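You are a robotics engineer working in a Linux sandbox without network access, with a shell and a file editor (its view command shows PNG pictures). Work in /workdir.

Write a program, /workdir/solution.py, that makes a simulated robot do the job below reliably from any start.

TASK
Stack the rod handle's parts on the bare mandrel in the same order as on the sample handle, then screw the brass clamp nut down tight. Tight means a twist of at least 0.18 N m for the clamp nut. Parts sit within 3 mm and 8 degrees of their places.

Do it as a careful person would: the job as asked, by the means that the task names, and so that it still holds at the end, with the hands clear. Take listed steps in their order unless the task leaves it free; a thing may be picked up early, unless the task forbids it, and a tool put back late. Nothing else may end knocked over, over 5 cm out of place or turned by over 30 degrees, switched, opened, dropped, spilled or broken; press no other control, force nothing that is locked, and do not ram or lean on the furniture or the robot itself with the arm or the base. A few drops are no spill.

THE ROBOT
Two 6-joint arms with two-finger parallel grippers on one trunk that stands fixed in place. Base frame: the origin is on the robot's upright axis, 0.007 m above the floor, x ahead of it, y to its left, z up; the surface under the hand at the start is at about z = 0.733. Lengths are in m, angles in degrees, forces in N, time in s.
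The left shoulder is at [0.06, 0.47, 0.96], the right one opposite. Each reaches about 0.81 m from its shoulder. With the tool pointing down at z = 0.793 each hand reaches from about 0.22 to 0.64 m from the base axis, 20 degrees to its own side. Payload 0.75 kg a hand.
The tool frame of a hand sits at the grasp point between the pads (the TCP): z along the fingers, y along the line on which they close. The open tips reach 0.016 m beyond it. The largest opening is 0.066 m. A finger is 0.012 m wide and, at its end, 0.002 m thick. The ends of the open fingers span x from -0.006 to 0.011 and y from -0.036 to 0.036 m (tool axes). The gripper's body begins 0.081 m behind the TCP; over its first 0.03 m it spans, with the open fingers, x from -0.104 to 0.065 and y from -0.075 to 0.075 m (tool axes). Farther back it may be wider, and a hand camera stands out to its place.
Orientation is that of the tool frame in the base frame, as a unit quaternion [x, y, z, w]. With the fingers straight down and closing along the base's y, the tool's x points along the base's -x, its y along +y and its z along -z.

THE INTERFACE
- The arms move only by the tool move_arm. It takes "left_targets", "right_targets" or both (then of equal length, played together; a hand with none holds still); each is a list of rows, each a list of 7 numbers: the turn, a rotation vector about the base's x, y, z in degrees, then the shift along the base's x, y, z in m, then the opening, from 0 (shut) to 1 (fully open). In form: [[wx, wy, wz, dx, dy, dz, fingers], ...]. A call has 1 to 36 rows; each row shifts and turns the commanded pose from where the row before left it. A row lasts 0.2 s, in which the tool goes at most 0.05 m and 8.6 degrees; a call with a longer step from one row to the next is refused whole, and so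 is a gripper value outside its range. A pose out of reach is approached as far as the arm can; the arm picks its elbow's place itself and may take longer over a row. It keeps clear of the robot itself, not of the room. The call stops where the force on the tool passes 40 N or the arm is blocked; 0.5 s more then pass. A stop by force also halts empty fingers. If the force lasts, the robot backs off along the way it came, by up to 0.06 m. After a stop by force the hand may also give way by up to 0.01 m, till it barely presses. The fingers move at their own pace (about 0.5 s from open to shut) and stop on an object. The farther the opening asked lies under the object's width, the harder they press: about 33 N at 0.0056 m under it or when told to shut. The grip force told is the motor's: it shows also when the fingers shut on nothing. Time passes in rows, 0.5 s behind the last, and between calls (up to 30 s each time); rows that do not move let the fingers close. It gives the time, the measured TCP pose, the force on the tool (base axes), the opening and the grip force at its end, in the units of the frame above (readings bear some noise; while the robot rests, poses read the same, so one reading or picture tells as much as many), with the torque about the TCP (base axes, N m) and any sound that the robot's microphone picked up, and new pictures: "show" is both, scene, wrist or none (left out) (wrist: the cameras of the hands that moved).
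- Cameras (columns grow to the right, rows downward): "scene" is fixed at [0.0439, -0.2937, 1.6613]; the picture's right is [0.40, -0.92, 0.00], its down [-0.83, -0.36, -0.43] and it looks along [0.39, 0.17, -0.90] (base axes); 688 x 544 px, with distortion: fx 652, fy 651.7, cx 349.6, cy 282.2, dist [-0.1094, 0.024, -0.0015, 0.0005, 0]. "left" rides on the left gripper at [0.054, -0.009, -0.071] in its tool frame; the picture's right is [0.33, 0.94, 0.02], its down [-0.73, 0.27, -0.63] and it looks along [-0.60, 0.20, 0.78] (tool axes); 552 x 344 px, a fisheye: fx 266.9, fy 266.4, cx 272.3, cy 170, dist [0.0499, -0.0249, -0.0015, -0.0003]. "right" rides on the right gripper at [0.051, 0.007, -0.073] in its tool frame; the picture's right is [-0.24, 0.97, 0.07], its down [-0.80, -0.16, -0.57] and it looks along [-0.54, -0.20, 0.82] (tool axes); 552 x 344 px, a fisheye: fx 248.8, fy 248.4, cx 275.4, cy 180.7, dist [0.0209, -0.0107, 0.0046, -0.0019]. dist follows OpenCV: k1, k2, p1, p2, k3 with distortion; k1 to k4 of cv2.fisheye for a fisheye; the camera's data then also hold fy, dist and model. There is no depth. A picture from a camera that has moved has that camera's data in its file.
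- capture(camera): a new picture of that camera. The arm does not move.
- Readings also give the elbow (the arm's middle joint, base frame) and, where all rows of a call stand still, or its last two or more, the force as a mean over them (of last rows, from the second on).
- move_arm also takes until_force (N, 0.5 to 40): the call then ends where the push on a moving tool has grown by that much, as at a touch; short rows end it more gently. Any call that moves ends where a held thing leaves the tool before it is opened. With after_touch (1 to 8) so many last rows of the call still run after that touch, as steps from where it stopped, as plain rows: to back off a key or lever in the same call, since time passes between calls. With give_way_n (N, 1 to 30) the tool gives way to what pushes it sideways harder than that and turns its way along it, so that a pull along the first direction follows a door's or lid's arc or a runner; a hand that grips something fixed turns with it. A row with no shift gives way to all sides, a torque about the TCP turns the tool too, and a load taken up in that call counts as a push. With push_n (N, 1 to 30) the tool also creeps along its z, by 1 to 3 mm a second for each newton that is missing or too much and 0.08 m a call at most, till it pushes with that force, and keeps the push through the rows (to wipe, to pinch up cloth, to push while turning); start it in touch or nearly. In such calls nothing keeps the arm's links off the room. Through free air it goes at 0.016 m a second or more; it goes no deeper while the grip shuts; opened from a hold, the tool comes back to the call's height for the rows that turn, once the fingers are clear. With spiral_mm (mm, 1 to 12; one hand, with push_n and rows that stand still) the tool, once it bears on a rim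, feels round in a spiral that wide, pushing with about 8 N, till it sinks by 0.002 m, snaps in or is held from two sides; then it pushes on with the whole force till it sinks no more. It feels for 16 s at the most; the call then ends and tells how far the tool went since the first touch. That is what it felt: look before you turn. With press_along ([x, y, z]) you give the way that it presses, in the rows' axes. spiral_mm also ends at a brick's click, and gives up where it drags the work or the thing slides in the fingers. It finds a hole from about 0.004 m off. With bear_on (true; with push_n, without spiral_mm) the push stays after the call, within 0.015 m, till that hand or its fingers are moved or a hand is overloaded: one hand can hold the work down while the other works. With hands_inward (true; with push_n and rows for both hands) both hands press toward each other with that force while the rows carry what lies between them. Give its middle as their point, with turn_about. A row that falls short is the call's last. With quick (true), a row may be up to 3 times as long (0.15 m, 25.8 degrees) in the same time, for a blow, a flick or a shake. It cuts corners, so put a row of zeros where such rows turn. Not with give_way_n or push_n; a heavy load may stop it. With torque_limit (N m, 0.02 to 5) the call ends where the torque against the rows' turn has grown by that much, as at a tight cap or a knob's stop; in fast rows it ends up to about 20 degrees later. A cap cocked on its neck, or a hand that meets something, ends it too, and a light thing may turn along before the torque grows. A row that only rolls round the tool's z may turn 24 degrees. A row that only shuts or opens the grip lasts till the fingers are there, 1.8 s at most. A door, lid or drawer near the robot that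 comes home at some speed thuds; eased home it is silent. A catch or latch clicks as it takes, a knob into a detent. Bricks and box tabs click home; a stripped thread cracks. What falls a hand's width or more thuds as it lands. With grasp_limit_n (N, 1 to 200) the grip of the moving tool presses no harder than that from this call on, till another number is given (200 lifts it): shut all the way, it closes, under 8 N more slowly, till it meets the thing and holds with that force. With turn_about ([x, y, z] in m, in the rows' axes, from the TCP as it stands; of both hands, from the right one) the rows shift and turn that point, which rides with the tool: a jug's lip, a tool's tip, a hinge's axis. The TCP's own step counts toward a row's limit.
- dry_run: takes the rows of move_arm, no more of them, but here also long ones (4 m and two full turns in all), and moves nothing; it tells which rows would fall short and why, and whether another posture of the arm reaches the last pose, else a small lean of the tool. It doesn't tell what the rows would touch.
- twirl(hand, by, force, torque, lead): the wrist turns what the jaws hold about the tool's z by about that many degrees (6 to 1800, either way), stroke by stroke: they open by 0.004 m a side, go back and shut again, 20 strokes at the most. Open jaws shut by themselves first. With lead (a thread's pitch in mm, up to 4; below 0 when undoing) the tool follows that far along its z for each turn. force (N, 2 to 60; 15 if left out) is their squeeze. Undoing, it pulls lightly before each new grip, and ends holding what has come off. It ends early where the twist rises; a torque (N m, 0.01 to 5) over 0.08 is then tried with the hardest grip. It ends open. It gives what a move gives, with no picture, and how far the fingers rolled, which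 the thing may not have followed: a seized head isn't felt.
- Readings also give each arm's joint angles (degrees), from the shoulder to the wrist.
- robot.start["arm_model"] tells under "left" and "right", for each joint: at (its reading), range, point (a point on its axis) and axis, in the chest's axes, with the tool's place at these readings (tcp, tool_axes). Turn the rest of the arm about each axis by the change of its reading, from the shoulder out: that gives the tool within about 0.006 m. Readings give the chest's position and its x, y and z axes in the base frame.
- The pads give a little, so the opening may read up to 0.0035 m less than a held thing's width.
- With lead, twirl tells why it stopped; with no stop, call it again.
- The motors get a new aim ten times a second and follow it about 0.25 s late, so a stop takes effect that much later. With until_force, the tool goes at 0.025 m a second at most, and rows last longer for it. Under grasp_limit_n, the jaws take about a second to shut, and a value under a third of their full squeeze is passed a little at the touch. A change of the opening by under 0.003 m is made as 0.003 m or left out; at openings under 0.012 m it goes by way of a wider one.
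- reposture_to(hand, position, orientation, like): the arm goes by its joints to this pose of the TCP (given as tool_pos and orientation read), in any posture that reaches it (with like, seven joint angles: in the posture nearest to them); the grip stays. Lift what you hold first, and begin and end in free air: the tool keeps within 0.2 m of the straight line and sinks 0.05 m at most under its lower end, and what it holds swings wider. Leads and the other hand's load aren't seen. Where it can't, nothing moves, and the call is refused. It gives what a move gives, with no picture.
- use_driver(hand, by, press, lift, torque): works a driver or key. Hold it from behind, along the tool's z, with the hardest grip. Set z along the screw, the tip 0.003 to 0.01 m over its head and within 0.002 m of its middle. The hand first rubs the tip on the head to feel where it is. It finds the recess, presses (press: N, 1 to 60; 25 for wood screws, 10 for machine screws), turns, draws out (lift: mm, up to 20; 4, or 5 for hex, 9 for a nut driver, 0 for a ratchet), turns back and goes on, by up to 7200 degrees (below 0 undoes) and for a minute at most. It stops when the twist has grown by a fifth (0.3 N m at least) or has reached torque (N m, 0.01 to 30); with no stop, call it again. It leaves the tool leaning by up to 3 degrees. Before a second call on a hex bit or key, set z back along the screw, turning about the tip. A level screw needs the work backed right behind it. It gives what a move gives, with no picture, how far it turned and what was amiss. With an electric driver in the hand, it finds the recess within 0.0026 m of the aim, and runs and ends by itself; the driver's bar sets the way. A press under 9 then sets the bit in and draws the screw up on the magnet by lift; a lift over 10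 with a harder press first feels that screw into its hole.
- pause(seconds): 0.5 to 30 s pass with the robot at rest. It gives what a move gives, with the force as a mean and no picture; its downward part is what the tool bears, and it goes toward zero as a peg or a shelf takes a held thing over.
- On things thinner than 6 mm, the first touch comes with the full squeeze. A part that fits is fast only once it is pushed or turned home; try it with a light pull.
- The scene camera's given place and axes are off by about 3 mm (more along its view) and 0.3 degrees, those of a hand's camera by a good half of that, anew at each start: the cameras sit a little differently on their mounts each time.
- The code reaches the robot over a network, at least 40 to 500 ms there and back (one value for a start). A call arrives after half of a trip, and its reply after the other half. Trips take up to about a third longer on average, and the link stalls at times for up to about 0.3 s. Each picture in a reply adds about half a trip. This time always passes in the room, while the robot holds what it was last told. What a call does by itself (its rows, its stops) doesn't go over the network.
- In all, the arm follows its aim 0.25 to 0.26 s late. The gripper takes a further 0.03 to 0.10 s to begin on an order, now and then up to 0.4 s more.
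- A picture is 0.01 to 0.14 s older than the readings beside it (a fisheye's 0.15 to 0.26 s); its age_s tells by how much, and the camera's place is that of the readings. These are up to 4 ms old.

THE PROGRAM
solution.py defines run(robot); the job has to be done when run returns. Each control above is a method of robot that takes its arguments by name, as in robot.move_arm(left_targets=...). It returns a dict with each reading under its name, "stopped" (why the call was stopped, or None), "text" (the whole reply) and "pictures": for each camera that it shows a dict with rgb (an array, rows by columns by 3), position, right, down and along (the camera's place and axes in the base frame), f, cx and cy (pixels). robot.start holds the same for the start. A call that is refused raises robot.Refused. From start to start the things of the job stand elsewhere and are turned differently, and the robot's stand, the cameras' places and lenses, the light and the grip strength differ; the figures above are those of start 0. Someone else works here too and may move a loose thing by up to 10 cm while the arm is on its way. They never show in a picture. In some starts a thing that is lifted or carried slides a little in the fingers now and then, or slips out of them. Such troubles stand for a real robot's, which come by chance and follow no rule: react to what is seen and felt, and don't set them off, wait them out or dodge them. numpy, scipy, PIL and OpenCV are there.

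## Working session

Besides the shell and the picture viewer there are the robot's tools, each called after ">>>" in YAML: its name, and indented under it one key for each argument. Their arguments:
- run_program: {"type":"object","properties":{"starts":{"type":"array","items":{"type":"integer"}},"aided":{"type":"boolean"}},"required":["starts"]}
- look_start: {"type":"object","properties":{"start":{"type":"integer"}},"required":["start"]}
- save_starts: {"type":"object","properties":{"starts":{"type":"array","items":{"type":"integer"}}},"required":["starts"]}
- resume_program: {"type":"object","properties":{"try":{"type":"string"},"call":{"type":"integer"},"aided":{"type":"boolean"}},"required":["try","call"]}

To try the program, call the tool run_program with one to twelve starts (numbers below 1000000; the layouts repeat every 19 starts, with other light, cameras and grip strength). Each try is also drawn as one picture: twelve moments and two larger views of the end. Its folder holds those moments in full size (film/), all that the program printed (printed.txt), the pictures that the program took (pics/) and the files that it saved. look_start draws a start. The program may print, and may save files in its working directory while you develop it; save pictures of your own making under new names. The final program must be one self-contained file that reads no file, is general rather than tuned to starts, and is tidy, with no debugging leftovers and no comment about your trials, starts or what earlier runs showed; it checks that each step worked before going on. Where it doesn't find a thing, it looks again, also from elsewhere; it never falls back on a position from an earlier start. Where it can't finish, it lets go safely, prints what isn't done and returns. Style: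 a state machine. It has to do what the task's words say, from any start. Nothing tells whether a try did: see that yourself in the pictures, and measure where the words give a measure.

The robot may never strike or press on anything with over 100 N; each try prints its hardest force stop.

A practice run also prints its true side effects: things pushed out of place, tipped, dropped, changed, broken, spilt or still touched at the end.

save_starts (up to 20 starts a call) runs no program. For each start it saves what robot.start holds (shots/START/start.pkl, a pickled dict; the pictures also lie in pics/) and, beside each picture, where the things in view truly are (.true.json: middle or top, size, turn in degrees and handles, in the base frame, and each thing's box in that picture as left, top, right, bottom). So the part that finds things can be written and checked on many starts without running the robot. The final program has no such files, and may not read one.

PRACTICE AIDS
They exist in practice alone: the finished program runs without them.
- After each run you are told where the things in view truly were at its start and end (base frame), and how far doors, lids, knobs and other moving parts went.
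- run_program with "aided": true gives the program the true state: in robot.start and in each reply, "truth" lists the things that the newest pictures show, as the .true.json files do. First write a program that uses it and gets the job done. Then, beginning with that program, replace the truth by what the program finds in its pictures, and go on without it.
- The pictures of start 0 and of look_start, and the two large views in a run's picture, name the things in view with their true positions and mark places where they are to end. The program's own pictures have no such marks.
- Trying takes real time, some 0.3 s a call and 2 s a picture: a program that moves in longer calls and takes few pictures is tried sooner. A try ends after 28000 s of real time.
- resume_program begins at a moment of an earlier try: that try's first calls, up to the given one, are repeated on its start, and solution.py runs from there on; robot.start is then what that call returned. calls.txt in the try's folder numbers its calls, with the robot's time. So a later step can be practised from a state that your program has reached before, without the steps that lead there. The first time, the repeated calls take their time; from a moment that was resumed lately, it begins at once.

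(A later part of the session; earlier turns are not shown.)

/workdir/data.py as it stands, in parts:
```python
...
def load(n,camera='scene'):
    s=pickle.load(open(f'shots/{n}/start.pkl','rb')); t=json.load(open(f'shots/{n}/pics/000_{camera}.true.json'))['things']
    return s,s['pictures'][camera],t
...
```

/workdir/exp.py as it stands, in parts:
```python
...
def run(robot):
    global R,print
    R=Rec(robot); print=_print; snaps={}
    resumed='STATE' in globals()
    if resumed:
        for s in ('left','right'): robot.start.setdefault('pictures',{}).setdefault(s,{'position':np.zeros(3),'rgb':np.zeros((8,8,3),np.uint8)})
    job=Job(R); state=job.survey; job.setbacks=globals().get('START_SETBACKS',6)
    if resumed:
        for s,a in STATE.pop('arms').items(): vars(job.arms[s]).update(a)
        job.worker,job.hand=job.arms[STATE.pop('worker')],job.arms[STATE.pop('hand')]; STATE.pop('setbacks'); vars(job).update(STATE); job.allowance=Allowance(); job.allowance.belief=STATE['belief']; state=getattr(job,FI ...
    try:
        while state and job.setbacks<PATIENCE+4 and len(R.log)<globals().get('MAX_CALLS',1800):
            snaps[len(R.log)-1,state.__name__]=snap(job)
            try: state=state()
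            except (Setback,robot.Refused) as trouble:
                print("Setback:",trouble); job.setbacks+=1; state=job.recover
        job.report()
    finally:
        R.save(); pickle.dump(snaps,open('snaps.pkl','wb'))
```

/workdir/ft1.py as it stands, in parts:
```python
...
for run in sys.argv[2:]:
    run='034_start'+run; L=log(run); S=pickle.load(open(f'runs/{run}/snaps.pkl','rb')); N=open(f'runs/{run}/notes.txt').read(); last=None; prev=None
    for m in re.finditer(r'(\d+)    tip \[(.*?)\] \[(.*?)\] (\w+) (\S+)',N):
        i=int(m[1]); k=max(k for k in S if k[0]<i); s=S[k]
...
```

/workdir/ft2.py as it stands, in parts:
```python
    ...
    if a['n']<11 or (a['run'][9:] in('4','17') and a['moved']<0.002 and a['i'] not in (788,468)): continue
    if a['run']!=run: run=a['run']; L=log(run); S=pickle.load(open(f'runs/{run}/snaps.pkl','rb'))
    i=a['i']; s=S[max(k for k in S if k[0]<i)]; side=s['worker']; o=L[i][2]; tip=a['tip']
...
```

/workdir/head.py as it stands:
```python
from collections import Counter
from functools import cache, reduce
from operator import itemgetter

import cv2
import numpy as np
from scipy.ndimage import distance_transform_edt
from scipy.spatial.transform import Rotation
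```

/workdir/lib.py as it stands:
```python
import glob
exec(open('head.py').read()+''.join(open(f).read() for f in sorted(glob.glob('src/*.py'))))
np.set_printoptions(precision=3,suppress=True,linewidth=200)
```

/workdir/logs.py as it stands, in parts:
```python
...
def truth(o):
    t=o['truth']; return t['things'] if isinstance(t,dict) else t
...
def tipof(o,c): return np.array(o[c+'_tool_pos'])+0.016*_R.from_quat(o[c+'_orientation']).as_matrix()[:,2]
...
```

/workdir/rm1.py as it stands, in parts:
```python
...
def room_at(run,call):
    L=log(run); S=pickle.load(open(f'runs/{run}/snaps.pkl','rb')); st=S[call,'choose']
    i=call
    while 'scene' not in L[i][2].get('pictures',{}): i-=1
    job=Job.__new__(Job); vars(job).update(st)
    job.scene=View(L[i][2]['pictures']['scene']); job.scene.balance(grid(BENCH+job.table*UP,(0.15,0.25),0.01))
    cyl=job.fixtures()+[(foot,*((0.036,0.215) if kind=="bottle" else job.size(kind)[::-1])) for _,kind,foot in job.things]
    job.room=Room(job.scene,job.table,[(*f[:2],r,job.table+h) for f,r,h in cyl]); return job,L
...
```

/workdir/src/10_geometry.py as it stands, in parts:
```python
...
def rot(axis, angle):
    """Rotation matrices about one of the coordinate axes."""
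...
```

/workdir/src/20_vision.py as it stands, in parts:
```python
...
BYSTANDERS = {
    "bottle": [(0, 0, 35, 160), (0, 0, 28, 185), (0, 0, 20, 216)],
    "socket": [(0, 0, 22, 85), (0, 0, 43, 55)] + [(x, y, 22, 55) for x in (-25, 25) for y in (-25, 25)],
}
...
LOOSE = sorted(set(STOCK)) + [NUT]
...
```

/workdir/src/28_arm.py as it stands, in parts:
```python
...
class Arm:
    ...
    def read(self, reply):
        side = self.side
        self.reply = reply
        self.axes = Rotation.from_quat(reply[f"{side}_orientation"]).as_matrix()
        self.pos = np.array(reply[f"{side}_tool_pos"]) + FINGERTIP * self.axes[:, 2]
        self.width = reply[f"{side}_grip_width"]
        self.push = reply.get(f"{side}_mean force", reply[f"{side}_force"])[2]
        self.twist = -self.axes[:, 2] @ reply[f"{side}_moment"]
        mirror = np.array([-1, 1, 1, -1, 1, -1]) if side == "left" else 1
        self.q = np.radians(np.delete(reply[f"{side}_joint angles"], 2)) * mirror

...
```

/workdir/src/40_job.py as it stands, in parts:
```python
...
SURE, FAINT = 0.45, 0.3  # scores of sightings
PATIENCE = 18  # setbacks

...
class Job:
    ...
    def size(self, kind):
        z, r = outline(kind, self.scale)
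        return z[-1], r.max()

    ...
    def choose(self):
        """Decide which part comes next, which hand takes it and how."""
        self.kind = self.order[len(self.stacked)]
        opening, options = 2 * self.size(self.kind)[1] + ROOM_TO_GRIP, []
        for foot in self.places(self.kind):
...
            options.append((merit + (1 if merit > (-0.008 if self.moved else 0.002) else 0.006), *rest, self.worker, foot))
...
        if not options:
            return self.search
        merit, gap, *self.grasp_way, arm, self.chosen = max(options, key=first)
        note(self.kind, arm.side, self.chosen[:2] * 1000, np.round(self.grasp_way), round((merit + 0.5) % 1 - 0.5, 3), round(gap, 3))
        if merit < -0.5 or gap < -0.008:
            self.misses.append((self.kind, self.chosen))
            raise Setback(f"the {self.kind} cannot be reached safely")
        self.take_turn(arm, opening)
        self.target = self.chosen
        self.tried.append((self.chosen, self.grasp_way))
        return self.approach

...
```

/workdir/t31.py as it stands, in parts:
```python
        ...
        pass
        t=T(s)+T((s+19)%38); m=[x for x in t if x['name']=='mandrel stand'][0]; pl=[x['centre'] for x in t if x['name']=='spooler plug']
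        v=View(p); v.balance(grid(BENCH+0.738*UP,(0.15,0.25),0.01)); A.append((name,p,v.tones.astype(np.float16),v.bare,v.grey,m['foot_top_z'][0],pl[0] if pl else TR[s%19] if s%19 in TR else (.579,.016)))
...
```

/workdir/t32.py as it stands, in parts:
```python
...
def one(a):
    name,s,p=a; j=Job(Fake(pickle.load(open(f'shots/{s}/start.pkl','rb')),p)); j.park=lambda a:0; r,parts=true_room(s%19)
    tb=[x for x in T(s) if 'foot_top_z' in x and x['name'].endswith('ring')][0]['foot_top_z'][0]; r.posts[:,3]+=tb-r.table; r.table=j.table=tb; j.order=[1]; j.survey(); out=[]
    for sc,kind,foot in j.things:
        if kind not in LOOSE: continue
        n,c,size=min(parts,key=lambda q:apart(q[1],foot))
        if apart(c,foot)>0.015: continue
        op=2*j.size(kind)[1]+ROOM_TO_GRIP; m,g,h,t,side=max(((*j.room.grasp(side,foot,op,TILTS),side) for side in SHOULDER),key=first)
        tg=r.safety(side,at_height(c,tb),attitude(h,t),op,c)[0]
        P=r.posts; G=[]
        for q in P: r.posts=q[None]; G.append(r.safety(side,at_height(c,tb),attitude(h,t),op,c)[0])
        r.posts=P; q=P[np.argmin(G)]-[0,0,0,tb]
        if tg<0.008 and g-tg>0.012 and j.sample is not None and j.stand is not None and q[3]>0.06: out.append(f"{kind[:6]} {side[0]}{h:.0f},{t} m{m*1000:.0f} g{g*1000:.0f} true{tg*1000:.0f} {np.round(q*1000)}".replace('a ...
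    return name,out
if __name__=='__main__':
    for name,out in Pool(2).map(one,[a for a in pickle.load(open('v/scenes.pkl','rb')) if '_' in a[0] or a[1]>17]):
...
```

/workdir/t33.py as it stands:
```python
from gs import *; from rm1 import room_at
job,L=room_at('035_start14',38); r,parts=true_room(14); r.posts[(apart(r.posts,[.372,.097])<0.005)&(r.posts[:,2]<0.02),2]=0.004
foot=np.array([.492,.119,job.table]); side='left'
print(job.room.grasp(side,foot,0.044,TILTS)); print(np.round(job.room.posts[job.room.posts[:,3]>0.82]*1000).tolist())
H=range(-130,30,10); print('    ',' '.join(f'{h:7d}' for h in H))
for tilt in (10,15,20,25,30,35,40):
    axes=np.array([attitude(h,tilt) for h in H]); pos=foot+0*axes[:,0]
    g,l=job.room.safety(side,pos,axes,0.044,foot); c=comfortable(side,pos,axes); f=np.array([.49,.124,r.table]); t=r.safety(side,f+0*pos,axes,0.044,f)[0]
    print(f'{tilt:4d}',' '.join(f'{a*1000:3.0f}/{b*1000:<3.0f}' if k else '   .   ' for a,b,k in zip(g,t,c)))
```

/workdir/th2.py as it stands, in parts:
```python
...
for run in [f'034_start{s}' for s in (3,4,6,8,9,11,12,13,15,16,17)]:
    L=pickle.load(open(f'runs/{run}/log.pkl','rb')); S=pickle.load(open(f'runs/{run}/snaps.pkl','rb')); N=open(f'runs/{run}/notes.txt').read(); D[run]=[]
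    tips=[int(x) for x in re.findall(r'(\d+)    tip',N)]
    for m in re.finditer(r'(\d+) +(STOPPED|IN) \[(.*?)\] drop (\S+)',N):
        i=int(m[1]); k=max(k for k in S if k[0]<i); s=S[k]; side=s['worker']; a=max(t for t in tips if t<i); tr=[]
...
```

```bash
cd /workdir && python - <<'E'
s=open('rm1.py').read()
s=s.replace('''[(foot,*((0.036,0.215) if kind=="bottle" else job.size(kind)[::-1])) for _,kind,foot in job.things]''','''[(foot,*job.size(kind)[::-1]) for _,kind,foot in job.things if kind in LOOSE]+[(foot+[x,y,0],r,h) for _,kind,foot in job.things for x,y,r,h in np.array(BYSTANDERS.get(kind,()))/1000]''')
open('rm1.py','w').write(s)
E
OMP_NUM_THREADS=1 python t33.py
```

```text
(np.float64(-0.0230916053139065), np.float64(-0.00599580265695325), np.float64(-9.093858886229498), 30)
[[373.0, 96.0, 7.0, 989.0], [395.0, 198.0, 18.0, 989.0], [498.0, 34.0, 35.0, 904.0], [498.0, 34.0, 28.0, 929.0], [498.0, 34.0, 20.0, 960.0], [555.0, 150.0, 22.0, 829.0]]
        -130    -120    -110    -100     -90     -80     -70     -60     -50     -40     -30     -20     -10       0      10      20
  10 -25/-24 -35/-34 -45/-44 -51/-52 -50/-53 -45/-47 -41/-37 -30/-27 -26/-20 -26/-20 -26/-20 -25/-19 -23/-17 -25/-24 -28/-25 -30/-29
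  15 -31/-29 -41/-40 -50/-49 -53/-55 -48/-52 -39/-43 -32/-32 -27/-24 -26/-20 -26/-20 -26/-20 -27/-20 -25/-16 -20/-19 -27/-26 -30/-27
  20 -36/-34 -47/-45 -54/-55 -53/-57 -45/-49 -34/-38 -28/-29 -27/-22 -29/-32 -34/-36 -30/-29 -27/-19 -21/-11 -13/-13 -23/-23 -31/-29
  25 -41/-39 -52/-51 -58/-59 -52/-56 -41/-45 -33/-34 -27/-28 -22/-22 -37/-37 -50/-48 -39/-33 -24/-19 -12/-4  -10/-6  -18/-18 -28/-28
  30 -46/-44 -57/-56 -59/-62 -49/-53 -38/-41 -33/-34 -26/-27 -18/-17    .       .       .    -20/-14  -4/2   -21/-15 -31/-27 -32/-25
  35 -51/-48 -62/-60 -58/-62 -45/-49 -39/-40 -33/-34 -24/-26    .       .       .       .       .     -5/-4  -26/-19 -45/-39 -30/-31
  40    .    -66/-64 -55/-59 -44/-46 -41/-41 -33/-34 -23/-24    .       .       .       .       .       .    -22/-15 -37/-33 -26/-27
```

```bash
cd /workdir && sed -i 's/gap < -0.008/gap < -0.012/; s/^PATIENCE = 18/PATIENCE = 30/' src/40_job.py && sed -i "s/START_SETBACKS',6/START_SETBACKS',14/" exp.py && cat > th3.py <<'E'
import sys,pickle,re,itertools
from lib import *; from logs import *
def attempts(run):
    L=pickle.load(open(f'runs/{run}/log.pkl','rb')); S=pickle.load(open(f'runs/{run}/snaps.pkl','rb')); N=open(f'runs/{run}/notes.txt').read()
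    tips=[int(x) for x in re.findall(r'(\d+)    tip',N)]
    for m in re.finditer(r'(\d+) +(STOPPED|IN) \[(.*?)\] drop (\S+)',N):
        i=int(m[1]); k=max(k for k in S if k[0]<i); s=S[k]; side=s['worker']; a=max(t for t in tips if t<i); tr=[]; ahead=rot(2,np.radians(s['way'][0]))
        for j in range(a,i):
            o=L[j][2]; h=tipof(o,side)
            P=min((t for t in truth(o) if 'size' in t and t['name']!='mandrel stand'),key=lambda t:np.linalg.norm(np.r_[t['centre'][:2],t['foot_top_z'][0]]-h)); M=[t for t in truth(o) if t['name']=='mandrel stand'][0]
            tr.append([*h@ahead,*np.r_[np.subtract(P['centre'],M['centre'])[:2],P['centre'][2]-P['size'][2]/2-M['foot_top_z'][1]]@ahead,o.get(side+'_mean force',o[side+'_force'])[2]/1000,P['tilt']/1000])
        tr=np.array(tr)*1000; off=np.array(m[3].split(),float); tr[:,:3]+=off-tr[-1,:3]; j=np.flatnonzero(tr[:,5]>1.0); j=j[-1] if len(j) else 0
        yield dict(i=i,a=a,k=k,kind=s['kind'],res=m[2],off=off,tr=tr,j=j,s=s,L=L)
if __name__=='__main__':
  for run in sys.argv[1:]:
    print(run)
    for k,g in itertools.groupby(attempts(run),key=lambda a:a['k']):
        g=list(g); print(' ',k[0],g[0]['kind'][:4],f"t{g[0]['tr'][g[0]['j'],7]:.0f}",*[("%.1f,%.1f"%tuple(a['tr'][a['j'],3:5]-a['tr'][a['j'],:2]))+'+'*(a['res']=='IN') for a in g])
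E
python th3.py 035_start17 035_start23
```

```text
035_start17
  31 butt t2 -9.6,4.2 -4.2,1.0 -6.0,3.7 -5.5,2.5 -5.5,3.5 -7.3,3.3 -5.5,3.2 -7.4,2.6 -6.8,1.6 -7.5,1.7
  142 butt t3 3.5,-1.2 0.1,0.5 -0.3,0.5+
  197 blue t3 -0.6,1.2+
  221 long t1 -0.2,0.3+
  256 burl t1 1.3,-0.6 1.3,0.1 0.8,-0.1+
  304 red  t2 -0.7,0.5 -0.1,1.0 -1.0,0.5 0.5,0.0 -2.1,0.1 -2.3,-0.5 -1.4,0.4 -1.1,0.2 0.3,0.4 -0.1,0.2
  461 red  t2 5.0,-0.8 2.0,-0.2 2.3,-0.9
  514 red  t3 2.6,-0.5 2.2,-0.4 2.1,0.4 2.0,-0.8 1.2,-0.6 2.4,-0.8 2.4,-0.9 0.7,-0.7 2.5,-0.3+
  625 reel t1 2.1,-0.3 2.9,-1.0+
  706 blue t3 3.3,-0.4 4.1,-0.6+
  744 shor t1 3.2,-0.3+
  823 burl t2 2.5,0.0 2.9,-1.1+
  858 wind t2 3.2,-0.9
  902 wind t1 3.4,-0.8 2.3,-1.2 2.9,-0.6
  969 wind t1 2.4,-0.4 0.9,0.2
  1036 wind t1 2.4,-0.0 3.0,-0.3+
  1080 clam t1 0.9,-0.7 1.5,-0.8
035_start23
  67 butt t7 1.2,-0.6 0.6,-1.1 -0.3,-0.2+
  161 blue t4 1.4,-0.8+
  244 long t0 -0.9,-0.7+
  279 burl t3 1.2,-0.3 1.4,-0.5+
  353 red  t4 -0.1,0.9 -2.8,-0.1 -1.3,0.2 -1.9,0.6 -3.7,0.3
  443 red  t3 3.4,-0.4 0.8,0.1+
  496 reel t3 -4.1,-1.0 -2.7,-0.7 -3.2,0.4 -2.8,-0.1 -3.1,0.2 -2.3,-0.4 -2.9,-0.2 -2.5,-0.3 -3.1,-0.5 -2.8,0.2
  656 reel t1 -0.5,0.7 0.1,0.8 -0.6,0.1+
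  743 blue t4 0.8,0.5+
  815 shor t1 0.3,-0.0+
  877 burl t2 0.3,1.4+
  962 wind t4 -0.7,0.4+
  974 wind t5 0.5,1.4 -0.7,1.1+
  1047 clam t0 -0.4,0.6
```

```bash
cd /workdir && wc -l src/*.py head.py dev.py exp.py && cat build.sh && cat src/50_run.py && cat exp.py && cat dev.py
```

```text
   62 src/10_geometry.py
  222 src/20_vision.py
   58 src/22_sample.py
  129 src/25_fit.py
  264 src/28_arm.py
   87 src/30_room.py
  657 src/40_job.py
   13 src/50_run.py
    9 head.py
   26 dev.py
   23 exp.py
 1550 total
cat head.py src/*.py "$@" > solution.py && python -m py_compile solution.py && wc -l solution.py


def run(robot):
    job = Job(robot)
    state = job.survey
    while state and job.setbacks < PATIENCE + 4:
        try:
            state = state()
        except (Setback, robot.Refused) as trouble:
            print("Setback:", trouble)
            job.setbacks += 1
            state = job.recover
    job.report()
import copy,builtins
def _print(*a):
    note(*[str(x)[:90] for x in a]); builtins.print(len(R.log)-1,*[str(x)[:70] for x in a])
def snap(job): return copy.deepcopy({k:v for k,v in vars(job).items() if k not in('robot','arms','room','worker','hand','scene','allowance')}|{'belief':job.allowance.belief if hasattr(job,'allowance') else None,'arms':{s:{k:v for k,v in vars(a).items() if k not in('robot','reply')} for s,a in job.arms.items()},'worker':getattr(job,'worker',job.hand).side,'hand':job.hand.side})
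def run(robot):
    global R,print
    R=Rec(robot); print=_print; snaps={}
    resumed='STATE' in globals()
    if resumed:
        for s in ('left','right'): robot.start.setdefault('pictures',{}).setdefault(s,{'position':np.zeros(3),'rgb':np.zeros((8,8,3),np.uint8)})
    job=Job(R); state=job.survey; job.setbacks=globals().get('START_SETBACKS',14)
    if resumed:
        for s,a in STATE.pop('arms').items(): vars(job.arms[s]).update(a)
        job.worker,job.hand=job.arms[STATE.pop('worker')],job.arms[STATE.pop('hand')]; STATE.pop('setbacks'); vars(job).update(STATE); job.allowance=Allowance(); job.allowance.belief=STATE['belief']; state=getattr(job,FIRST)
    try:
        while state and job.setbacks<PATIENCE+4 and len(R.log)<globals().get('MAX_CALLS',1800):
            snaps[len(R.log)-1,state.__name__]=snap(job)
            try: state=state()
            except (Setback,robot.Refused) as trouble:
                print("Setback:",trouble); job.setbacks+=1; state=job.recover
        job.report()
    finally:
        R.save(); pickle.dump(snaps,open('snaps.pkl','wb'))
import pickle, time
np.set_printoptions(precision=1,suppress=True,linewidth=200)
class Rec:
    def __init__(s,robot):
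        s.r=robot; s.start=robot.start; s.Refused=robot.Refused; s.log=[('start',{},robot.start)]; s.last=robot.start
    def __getattr__(s,name):
        def f(**k):
            o=getattr(s.r,name)(**k); s.log.append((name,k,o)); s.last=o; return o
        return f
    def save(s):
        out=[]
        for n,k,o in s.log:
            o=dict(o); o['pictures']={c:{**p,'rgb':cv2.imencode('.jpg',np.asarray(p['rgb']),[cv2.IMWRITE_JPEG_QUALITY,97,cv2.IMWRITE_JPEG_SAMPLING_FACTOR,cv2.IMWRITE_JPEG_SAMPLING_FACTOR_444])[1]} for c,p in o.get('pictures',{}).items()}; out.append((n,k,o))
        pickle.dump(out,open('log.pkl','wb'))
def thing(o,name,k=0):
    t=o['truth']; t=t['things'] if isinstance(t,dict) else t
    return [x for x in t if x['name']==name][k]
def st(o,n='butt ring'):
    t=thing(o,n); m=thing(o,'mandrel stand')
    return f"   part {t['centre']} yaw {t['yaw']} tilt {t['tilt']} {t['foot_top_z']} stand {m['centre']} {m['yaw']} {m['tilt']}"
def extra(o): return [l for l in o['text'].split('\n') if not l.startswith(('left','right_','right joints','chest','time_s'))]
def note(*a,loud=False):
    s=f"{len(R.log)-1} "+' '.join(map(str,a))
    with open('notes.txt','a') as f: f.write(s+'\n')
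    if loud: import builtins; builtins.print(s)
ORDER=['butt ring','blue ring','long cork','burl ring','red ring','reel seat','blue ring','short cork','burl ring','winding check',NUT]
```

```bash
cd /workdir && sed -n 1,340p src/40_job.py
```

```text
# ---------------------------------------------------------------- the job

PARK = {"left": np.array([0.24, 0.54, 1.06]), "right": np.array([0.24, -0.54, 1.06])}
READY, HOVER = 0.012, 0.05  # heights over the mandrel's tip: to feel down from, and to look from
ROOM_TO_GRIP = 0.016
TILTS = 0, 10, 20, 30, -10, -20, -30
LOOKOUTS = (0.3, 0.0), (0.3, -0.2), (0.48, -0.15), (0.3, 0.2), (0.48, 0.15), (0.4, 0.38), (0.4, -0.38)
SAMPLE_VIEWS = (0.19, 0.095, 25), (0.17, 0.085, 29), (0.18, 0.075, 25), (0.16, 0.1, 32)  # height, distance, tilt
NUT_OPENING = 0.046
TIGHT = 0.18  # N m
SURE, FAINT = 0.45, 0.3  # scores of sightings
PATIENCE = 30  # setbacks


def crossing(origins, points):
    """The point nearest to the lines from `origins` through `points`."""
    across = np.array([np.eye(3) - np.outer(d, d) for d in unit(np.array(points) - origins)])
    return np.linalg.solve(across.sum(0), np.einsum("nij,nj->i", across, origins))


class Allowance:
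    """Learns from hits and misses how far to aim off the tip."""

    def __init__(self):
        self.offsets = grid(np.zeros(3), 0.004, 0.00025)
        self.belief = self.bell([0.0005, 0], 0.0011)

    def bell(self, middle, spread):
        return np.exp(-0.5 * (apart(self.offsets, middle) / spread) ** 2)

    def best(self):
        return self.offsets.reshape(-1, 3)[cv2.GaussianBlur(self.belief, (0, 0), 3).argmax()]

    def learn(self, offset, hit):
        chance = 0.9 * self.bell(offset, 0.001)
        self.belief = cv2.GaussianBlur(self.belief * chance, (0, 0), 3) if hit else self.belief * (1 - chance)


class Job:
    """A state machine: each state is a method that returns the next state."""

    def __init__(self, robot):
        self.robot = robot
        self.arms = {side: Arm(robot, side) for side in SHOULDER}
        self.table, self.scale = 0.738, 0.955
        self.order, self.stacked = [], []
        self.sightings, self.misses = [], []  # (score, kind, foot) of parts seen; places where the wanted one was not
        self.things, self.sure = [], SURE  # the sightings taken for true; the score that one needs to be reached for
        self.tried = []  # the places and ways in which the wanted part has been reached for in vain
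        self.moved = False  # whether the wanted part has been stood somewhere for the working hand
        self.hand, self.setbacks, self.tight = self.arms["left"], 0, False
        self.sample = self.stand = self.tip = None
        self.seated = False

    @property
    def ceiling(self):
        return self.table + 0.33

    def size(self, kind):
        z, r = outline(kind, self.scale)
        return z[-1], r.max()

    def park(self, arm):
        if np.linalg.norm(arm.aim - PARK[arm.side]) > 0.03:
            arm.travel(PARK[arm.side], (0, 0), self.ceiling, rest=0)

    def take_turn(self, arm, opening=WIDEST):
        """Make this arm the one at work, with the other out of its way."""
        if arm is not self.hand:
            self.park(self.hand)
        self.hand, arm.opening = arm, opening

    def look(self, arm, around):
        """The hand camera's newest picture, its colours balanced on the table near `around`."""
        view = arm.view()
        view.balance(grid(at_height(around, self.table), 0.08, 0.004))
        return view, Edges(view, self.scale)

    # ------------------------------------------------------------ looking over the table

    def stack_height(self, parts):
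        return STACK_BASE * self.scale + sum(self.size(kind)[0] for kind in parts)

    def fixtures(self):
        """The stand and the sample as upright cylinders: (foot, radius, height)."""
        cylinders = [(self.stand, 0.05, 0.021), (self.stand, 0.016, self.stack_height(self.stacked)), (self.stand, 0.007, 0.245),
                     (self.sample, 0.046, 0.021), (self.sample, 0.018, 0.245)]
        return [cylinder for cylinder in cylinders if cylinder[0] is not None]

    def unbarred(self, kind, feet):
        """Those of `feet` where this kind of thing has not been looked for in vain."""
        for missed, foot in self.misses:
            feet = feet[apart(feet, foot) >= 0.04 * (missed == kind)]
        return feet

    def spot_stand(self, view, feet):
        edges, options = Edges(view, self.scale), []
        for score, foot in view.search("stand", self.unbarred("stand", feet[::2, ::2]), self.scale, 0.15):
            foot, _, agree = edges.fit("stand", foot, UP, lean=1e-3, spreads=(4, 3, 2, 2, 1, 1))
            options.append((score + agree - abs(foot[2] - self.table) / 0.2, agree, foot))
        merit, agree, foot = max(options, key=first, default=(0, 0, None))
        if merit > 0.5:
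            self.stand = view.sighted(foot, self.table)
            if view is self.scene and not self.order and agree > 0.6:
                self.scale *= (view.pos[2] - self.table) / (view.pos[2] - foot[2])

    def spot_sample(self, view, feet, least=0.45):
        for _, self.sample in view.search("sample", self.unbarred("sample", feet[::2, ::2]), self.scale, least):
            return True
        return False

    def spot_parts(self, view, feet, kinds):
        """Sightings (score, kind, foot) in a view, merged with the earlier ones whose place is not shown empty."""
        taken = np.zeros_like(view.bare)
        for cylinder in self.fixtures():
            view.cover(taken, *cylinder)

        def within(mask, kind, foot):
            return view.pick(mask, view.project(foot + outline(kind, self.scale)[0][[0, -1]].mean() * UP)) > 0

        found = [(score, kind, foot) for kind in kinds for score, foot in view.search(kind, feet, self.scale, 0.15)
                 if kind in BYSTANDERS or not within(taken, kind, foot)]
        earlier = [(0.97 * score, kind, foot) for score, kind, foot in self.sightings
                   if kind in kinds and not (view is self.scene and within(view.bare, kind, foot))]
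        pool, merged = found + earlier if view is self.scene else earlier + found, []
        for _, kind, foot in pool:
            same = [other for other in pool if other[1] == kind and apart(other[2], foot) < 0.02]
            if same[0][2] is foot:
                merged.append((max(map(first, same)), kind, foot))
        return merged

    def take_stock(self, view, feet):
        """Note what a view shows among `feet`, and decide anew which thing stands where."""
        if view is self.scene or self.stand is None:
            self.spot_stand(view, feet)
        if view is self.scene or self.sample is None:
            self.spot_sample(view, feet)
        unseen = Counter([*STOCK, NUT, *BYSTANDERS]) - Counter(self.stacked)
        self.sightings, self.things = self.spot_parts(view, feet, unseen), []
        missed = {kind for kind, _ in self.misses} & set(self.order[len(self.stacked):][:1])
        for score, kind, foot in sorted(self.sightings, key=lambda sighting: -sighting[0] * (1 + (sighting[1] in missed))):
            barred = [f for _, _, f in self.things] + [f for k, f in self.misses if k == kind]
            if unseen[kind] and score > 0.25 and all(apart(foot, f) > 0.02 for f in barred):
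                unseen[kind] -= 1
                self.things.append((score, kind, foot))
        cylinders = self.fixtures() + [(foot, *self.size(kind)[::-1]) for _, kind, foot in self.things if kind in LOOSE]
        for _, kind, foot in self.things:
            cylinders += [(foot + [x, y, 0], radius, height) for x, y, radius, height in np.array(BYSTANDERS.get(kind, ())) / 1000]
        self.room = Room(self.scene, self.table, [(*foot[:2], radius, self.table + height) for foot, radius, height in cylinders])

    def places(self, kind):
        things = self.things + [(1, "stand", self.stand), (1, "sample", self.sample)]
        return [foot for score, seen, foot in things if seen == kind and foot is not None and score > self.sure]

    def survey(self):
        """Move both arms aside and look the table over."""
        for arm in self.arms.values():
            self.park(arm)
        self.scene = View(self.robot.capture(camera="scene")["pictures"]["scene"])
        self.scene.balance(grid(BENCH + self.table * UP, (0.15, 0.25), 0.01))
        self.take_stock(self.scene, grid(BENCH + self.table * UP, BENCH_REACH, 0.002))
        for self.kind in ("stand", "sample"):
            if not self.places(self.kind):
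                return self.search
        if NUT in self.stacked:
            return self.reach_nut
        if self.tip is None or apart(self.tip, self.stand) > 0.04:
            return self.inspect_mandrel
        return self.choose if self.order else self.read_sample

    def register(self, view):
        """Shift a hand camera's view so that it agrees with the known places of things."""
        errors = [known - foot for _, kind, known in self.things if kind in LOOSE
                  for _, foot in view.search(kind, grid(known, 0.046, 0.002), self.scale, 0.5)[:1]]
        view.pos = view.pos + np.median(errors or [0], 0)
        return view

    def search(self):
        """Look for the wanted thing with the hand cameras. Failing that, try faint sightings, and then the old places again."""
        last = [foot[:2] for kind, foot in self.misses if kind == self.kind][-1:]
        for x, y in sorted(LOOKOUTS, key=lambda lookout: sum(apart(lookout, foot) for foot in last)):
            arm, spot = self.arms["left" if y > 0 else "right"], np.array([x, y, self.table])
            self.take_turn(arm)
            arm.travel(at_height(spot, self.ceiling), (bearing(arm.side, spot), 0), self.ceiling, look=True)
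            self.take_stock(self.register(self.look(arm, spot)[0]), grid(spot, 0.2, 0.002))
            note("search", x, y, [(round(s, 2), f[:2] * 1000) for s, k, f in self.things if k == self.kind])
            if self.places(self.kind):
                return self.choose if self.kind in LOOSE else self.survey
        if self.sure == SURE and self.kind in LOOSE:
            self.sure = FAINT
        else:
            self.sure, self.misses = SURE, []
        raise Setback(f"the {self.kind} is not in sight")

    def read_sample(self):
        """Look at the sample handle from the side, till two views agree on the order of its parts."""
        readings = []
        for height, short, tilt in SAMPLE_VIEWS:
            level = self.sample + height * UP
            merit, _, *way, arm = max(((*self.room.grasp(arm.side, level, WIDEST, [tilt], short), arm) for arm in self.arms.values()), key=first)
            self.take_turn(arm)
            arm.travel(level - rot(2, np.radians(way[0])) @ [short, 0, 0], way, self.ceiling, look=True)
            view = self.look(arm, self.sample)[0]
            if not self.spot_sample(view, grid(self.sample, 0.05, 0.002), 0.3):
                continue
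            score, order = read_handle(view, self.sample, self.scale)
            note("sample", self.sample * 1000, round(merit, 3), round(score, 2), order == ORDER[:-1] or order)
            if score > 0.4:
                if order in readings:
                    self.order, self.misses = order + [NUT], []
                    return self.survey
                readings.append(order)
        if not readings:
            self.misses.append(("sample", self.sample))
            self.sample = None
        raise Setback("the sample is hard to read")

    # ------------------------------------------------------------ the mandrel

    def posture(self, arm, tip):
        """The most upright way in which this hand can work on the tip with its elbow well bent."""
        ways = [(bearing(arm.side, tip), tilt) for tilt in range(45)]
        return next((way for way in ways if stretch(arm.side, tip + READY * UP, arm.level.T @ attitude(*way)) < 0.585), ways[-1])

    def hover(self, contact, axes, height=HOVER):
        """Swing the working hand down to `height` over the pose of contact, and take a picture."""
        arm = self.worker
        low = contact + 0.02 * UP
        high, there = (swung(arm.side, p, within_reach(arm.side, p, axes), rise)
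                       for p, rise in ((low + 0.008 * UP, height + 0.02), (low, height - 0.02)))
        poses = [(*high, 0.03), (*there, 0.025)]
        if apart(arm.pos, contact) < 0.03:
            arm.play(arm.trace([(*swung(arm.side, arm.aim, arm.aim_axes, 0.06), 0.015), *poses]), look=True)
        else:
            arm.travel(high[0], self.way, self.ceiling, poses, look=True)

    def find_foot(self, view, edges, near, reach=0.05):
        """Where the stand's foot is in a hand camera's view, or None."""
        for _, foot in view.search("stand", grid(at_height(near, self.table), reach, 0.003), self.scale, 0.15)[:1]:
            foot, _, agree = edges.fit("stand", foot, UP, lean=0.01)
            if agree > 0.35:
                return foot
        return None

    @staticmethod
    def fit_tip(edges, near, reach, kind="tip"):
        """The tip's place, within `reach` of `near` and at its height."""
        _, tip = edges.slide(kind, near, UP, grid(np.zeros(3), reach, 0.0003))
        return edges.fit(kind, tip, UP, lean=1e-4, rise=1e-5, spreads=(1, 1, 0.8))[0]

    def inspect_mandrel(self):
        """Find the tip and the true vertical by looking at the mandrel from three places."""
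        tip = self.stand + MANDREL * self.scale * UP
        arm = self.worker = min(self.arms.values(), key=lambda a: apart(SHOULDER[a.side], tip))
        self.take_turn(arm)
        self.tip, self.way = None, self.posture(arm, tip)
        self.hover(tip, arm.level.T @ attitude(*self.way))
        leans, votes, looks = grid(np.zeros(3), 0.028, 0.0005), 0, []
        for swing in (0, -3, 6):
            if swing:
                spin = rot(2, np.radians(swing))
                arm.play(arm.trace([(SHOULDER[arm.side] + spin @ (arm.aim - SHOULDER[arm.side]), spin @ arm.aim_axes, 0.025)]), look=True)
            view, edges = self.look(arm, tip)
            foot = self.find_foot(view, edges, tip)
            if foot is None:
                self.misses.append(("stand", self.stand))
                self.stand = None
                raise Setback("the stand is not where it was")
            score = edges.score("rod", foot + MANDREL * self.scale * UP, UP, leans.reshape(-1, 3))
            votes = votes + cv2.dilate(score.reshape(leans.shape[:2]), np.ones((7, 7)))
            looks.append((arm.pos, edges, foot))
        hands, eyes, feet = np.array([(hand, edges.view.pos, foot) for hand, edges, foot in looks]).swapaxes(0, 1)
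        rod = MANDREL * self.scale * UP + leans.reshape(-1, 3)[cv2.blur(votes, (3, 3)).argmax()]
        tips = np.array([self.fit_tip(edges, foot + rod, 0.003, "rod") for _, edges, foot in looks])
        seen, level = np.array([eyes, tips, feet]) - hands, np.eye(3)
        for _ in range(3):
            eyes, tips, feet = hands + seen @ level.T
            self.tip = crossing(eyes, tips)
            self.table = self.tip[2] - MANDREL * self.scale
            feet = eyes + (feet - eyes) * (self.table - eyes[:, 2:]) / (feet - eyes)[:, 2:]
            level = swing_onto(unit(self.tip - feet.mean(0)), UP) @ level
        self.plumb = arm.level = level @ arm.level
        self.way = self.posture(arm, self.tip)
        note("tip", self.tip * 1000, "scale", round(self.scale, 3), "table", round(self.table, 4), np.degrees(rotvec(arm.level)), np.round(self.way), (tips - self.tip).ravel() * 1000)
        return self.rehearse

    def rehearse(self):
        """Go down to the tip with empty fingers, to learn how far the hand strays from its readings on that way."""
        arm, axes = self.worker, self.plumb.T @ attitude(*self.way)
        self.hover(self.tip, axes)
        view, edges = self.look(arm, self.tip)
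        foot = self.find_foot(view, edges, self.tip)
        if foot is None:
            self.tip = None
            raise Setback("the stand is not where it was")
        self.tip = self.fit_tip(edges, self.tip, 0.004, "rod")
        self.rod = self.fit_tip(edges, self.tip, 0.0006) - view.sighted(foot, self.table)
        arm.go(self.tip + READY * UP, axes)
        arm.go(self.tip + 0.002 * UP, look=True)
        self.stray = self.fit_tip(Edges(arm.view(), self.scale), self.tip, 0.0018, "rod") - self.tip
        self.allowance, self.soles = Allowance(), []  # how far below the fingertips held parts were felt to end
        note("rehearse", self.tip * 1000, "rod", self.rod * 1000, "stray", self.stray * 1000)
        return self.survey

    # ------------------------------------------------------------ picking a part

    def choose(self):
        """Decide which part comes next, which hand takes it and how."""
        self.kind = self.order[len(self.stacked)]
        opening, options = 2 * self.size(self.kind)[1] + ROOM_TO_GRIP, []
        for foot in self.places(self.kind):
            merit, *rest = self.room.grasp(self.worker.side, foot, opening, [self.way[1]], tried=self.tried)
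            options.append((merit + (1 if merit > (-0.008 if self.moved else 0.002) else 0.006), *rest, self.worker, foot))
            options += [(*self.room.grasp(arm.side, foot, opening, TILTS, tried=self.tried), arm, foot) for arm in self.arms.values()]
        if not options:
            return self.search
        merit, gap, *self.grasp_way, arm, self.chosen = max(options, key=first)
        note(self.kind, arm.side, self.chosen[:2] * 1000, np.round(self.grasp_way), round((merit + 0.5) % 1 - 0.5, 3), round(gap, 3))
        if merit < -0.5 or gap < -0.012:
            self.misses.append((self.kind, self.chosen))
            raise Setback(f"the {self.kind} cannot be reached safely")
        self.take_turn(arm, opening)
        self.target = self.chosen
        self.tried.append((self.chosen, self.grasp_way))
        return self.approach

    def grasp_point(self, arm, foot):
        """Where the fingertips go so that the fingers lie across the part's middle."""
        across = min(self.size(self.kind)[0] / 2, 0.02) * np.tan(np.radians(arm.way[1]))
        return foot + rot(2, np.radians(arm.way[0])) @ [across, -arm.middle, 0]

    def missed(self):
        self.misses.append((self.kind, self.chosen))
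        return Setback(f"the {self.kind} is not where it was")

    def convincing(self, agree):
        """Whether this share of fitting edges is enough for the wanted part."""
        return agree > (0.38 if self.kind in SHINY else 0.52)
```

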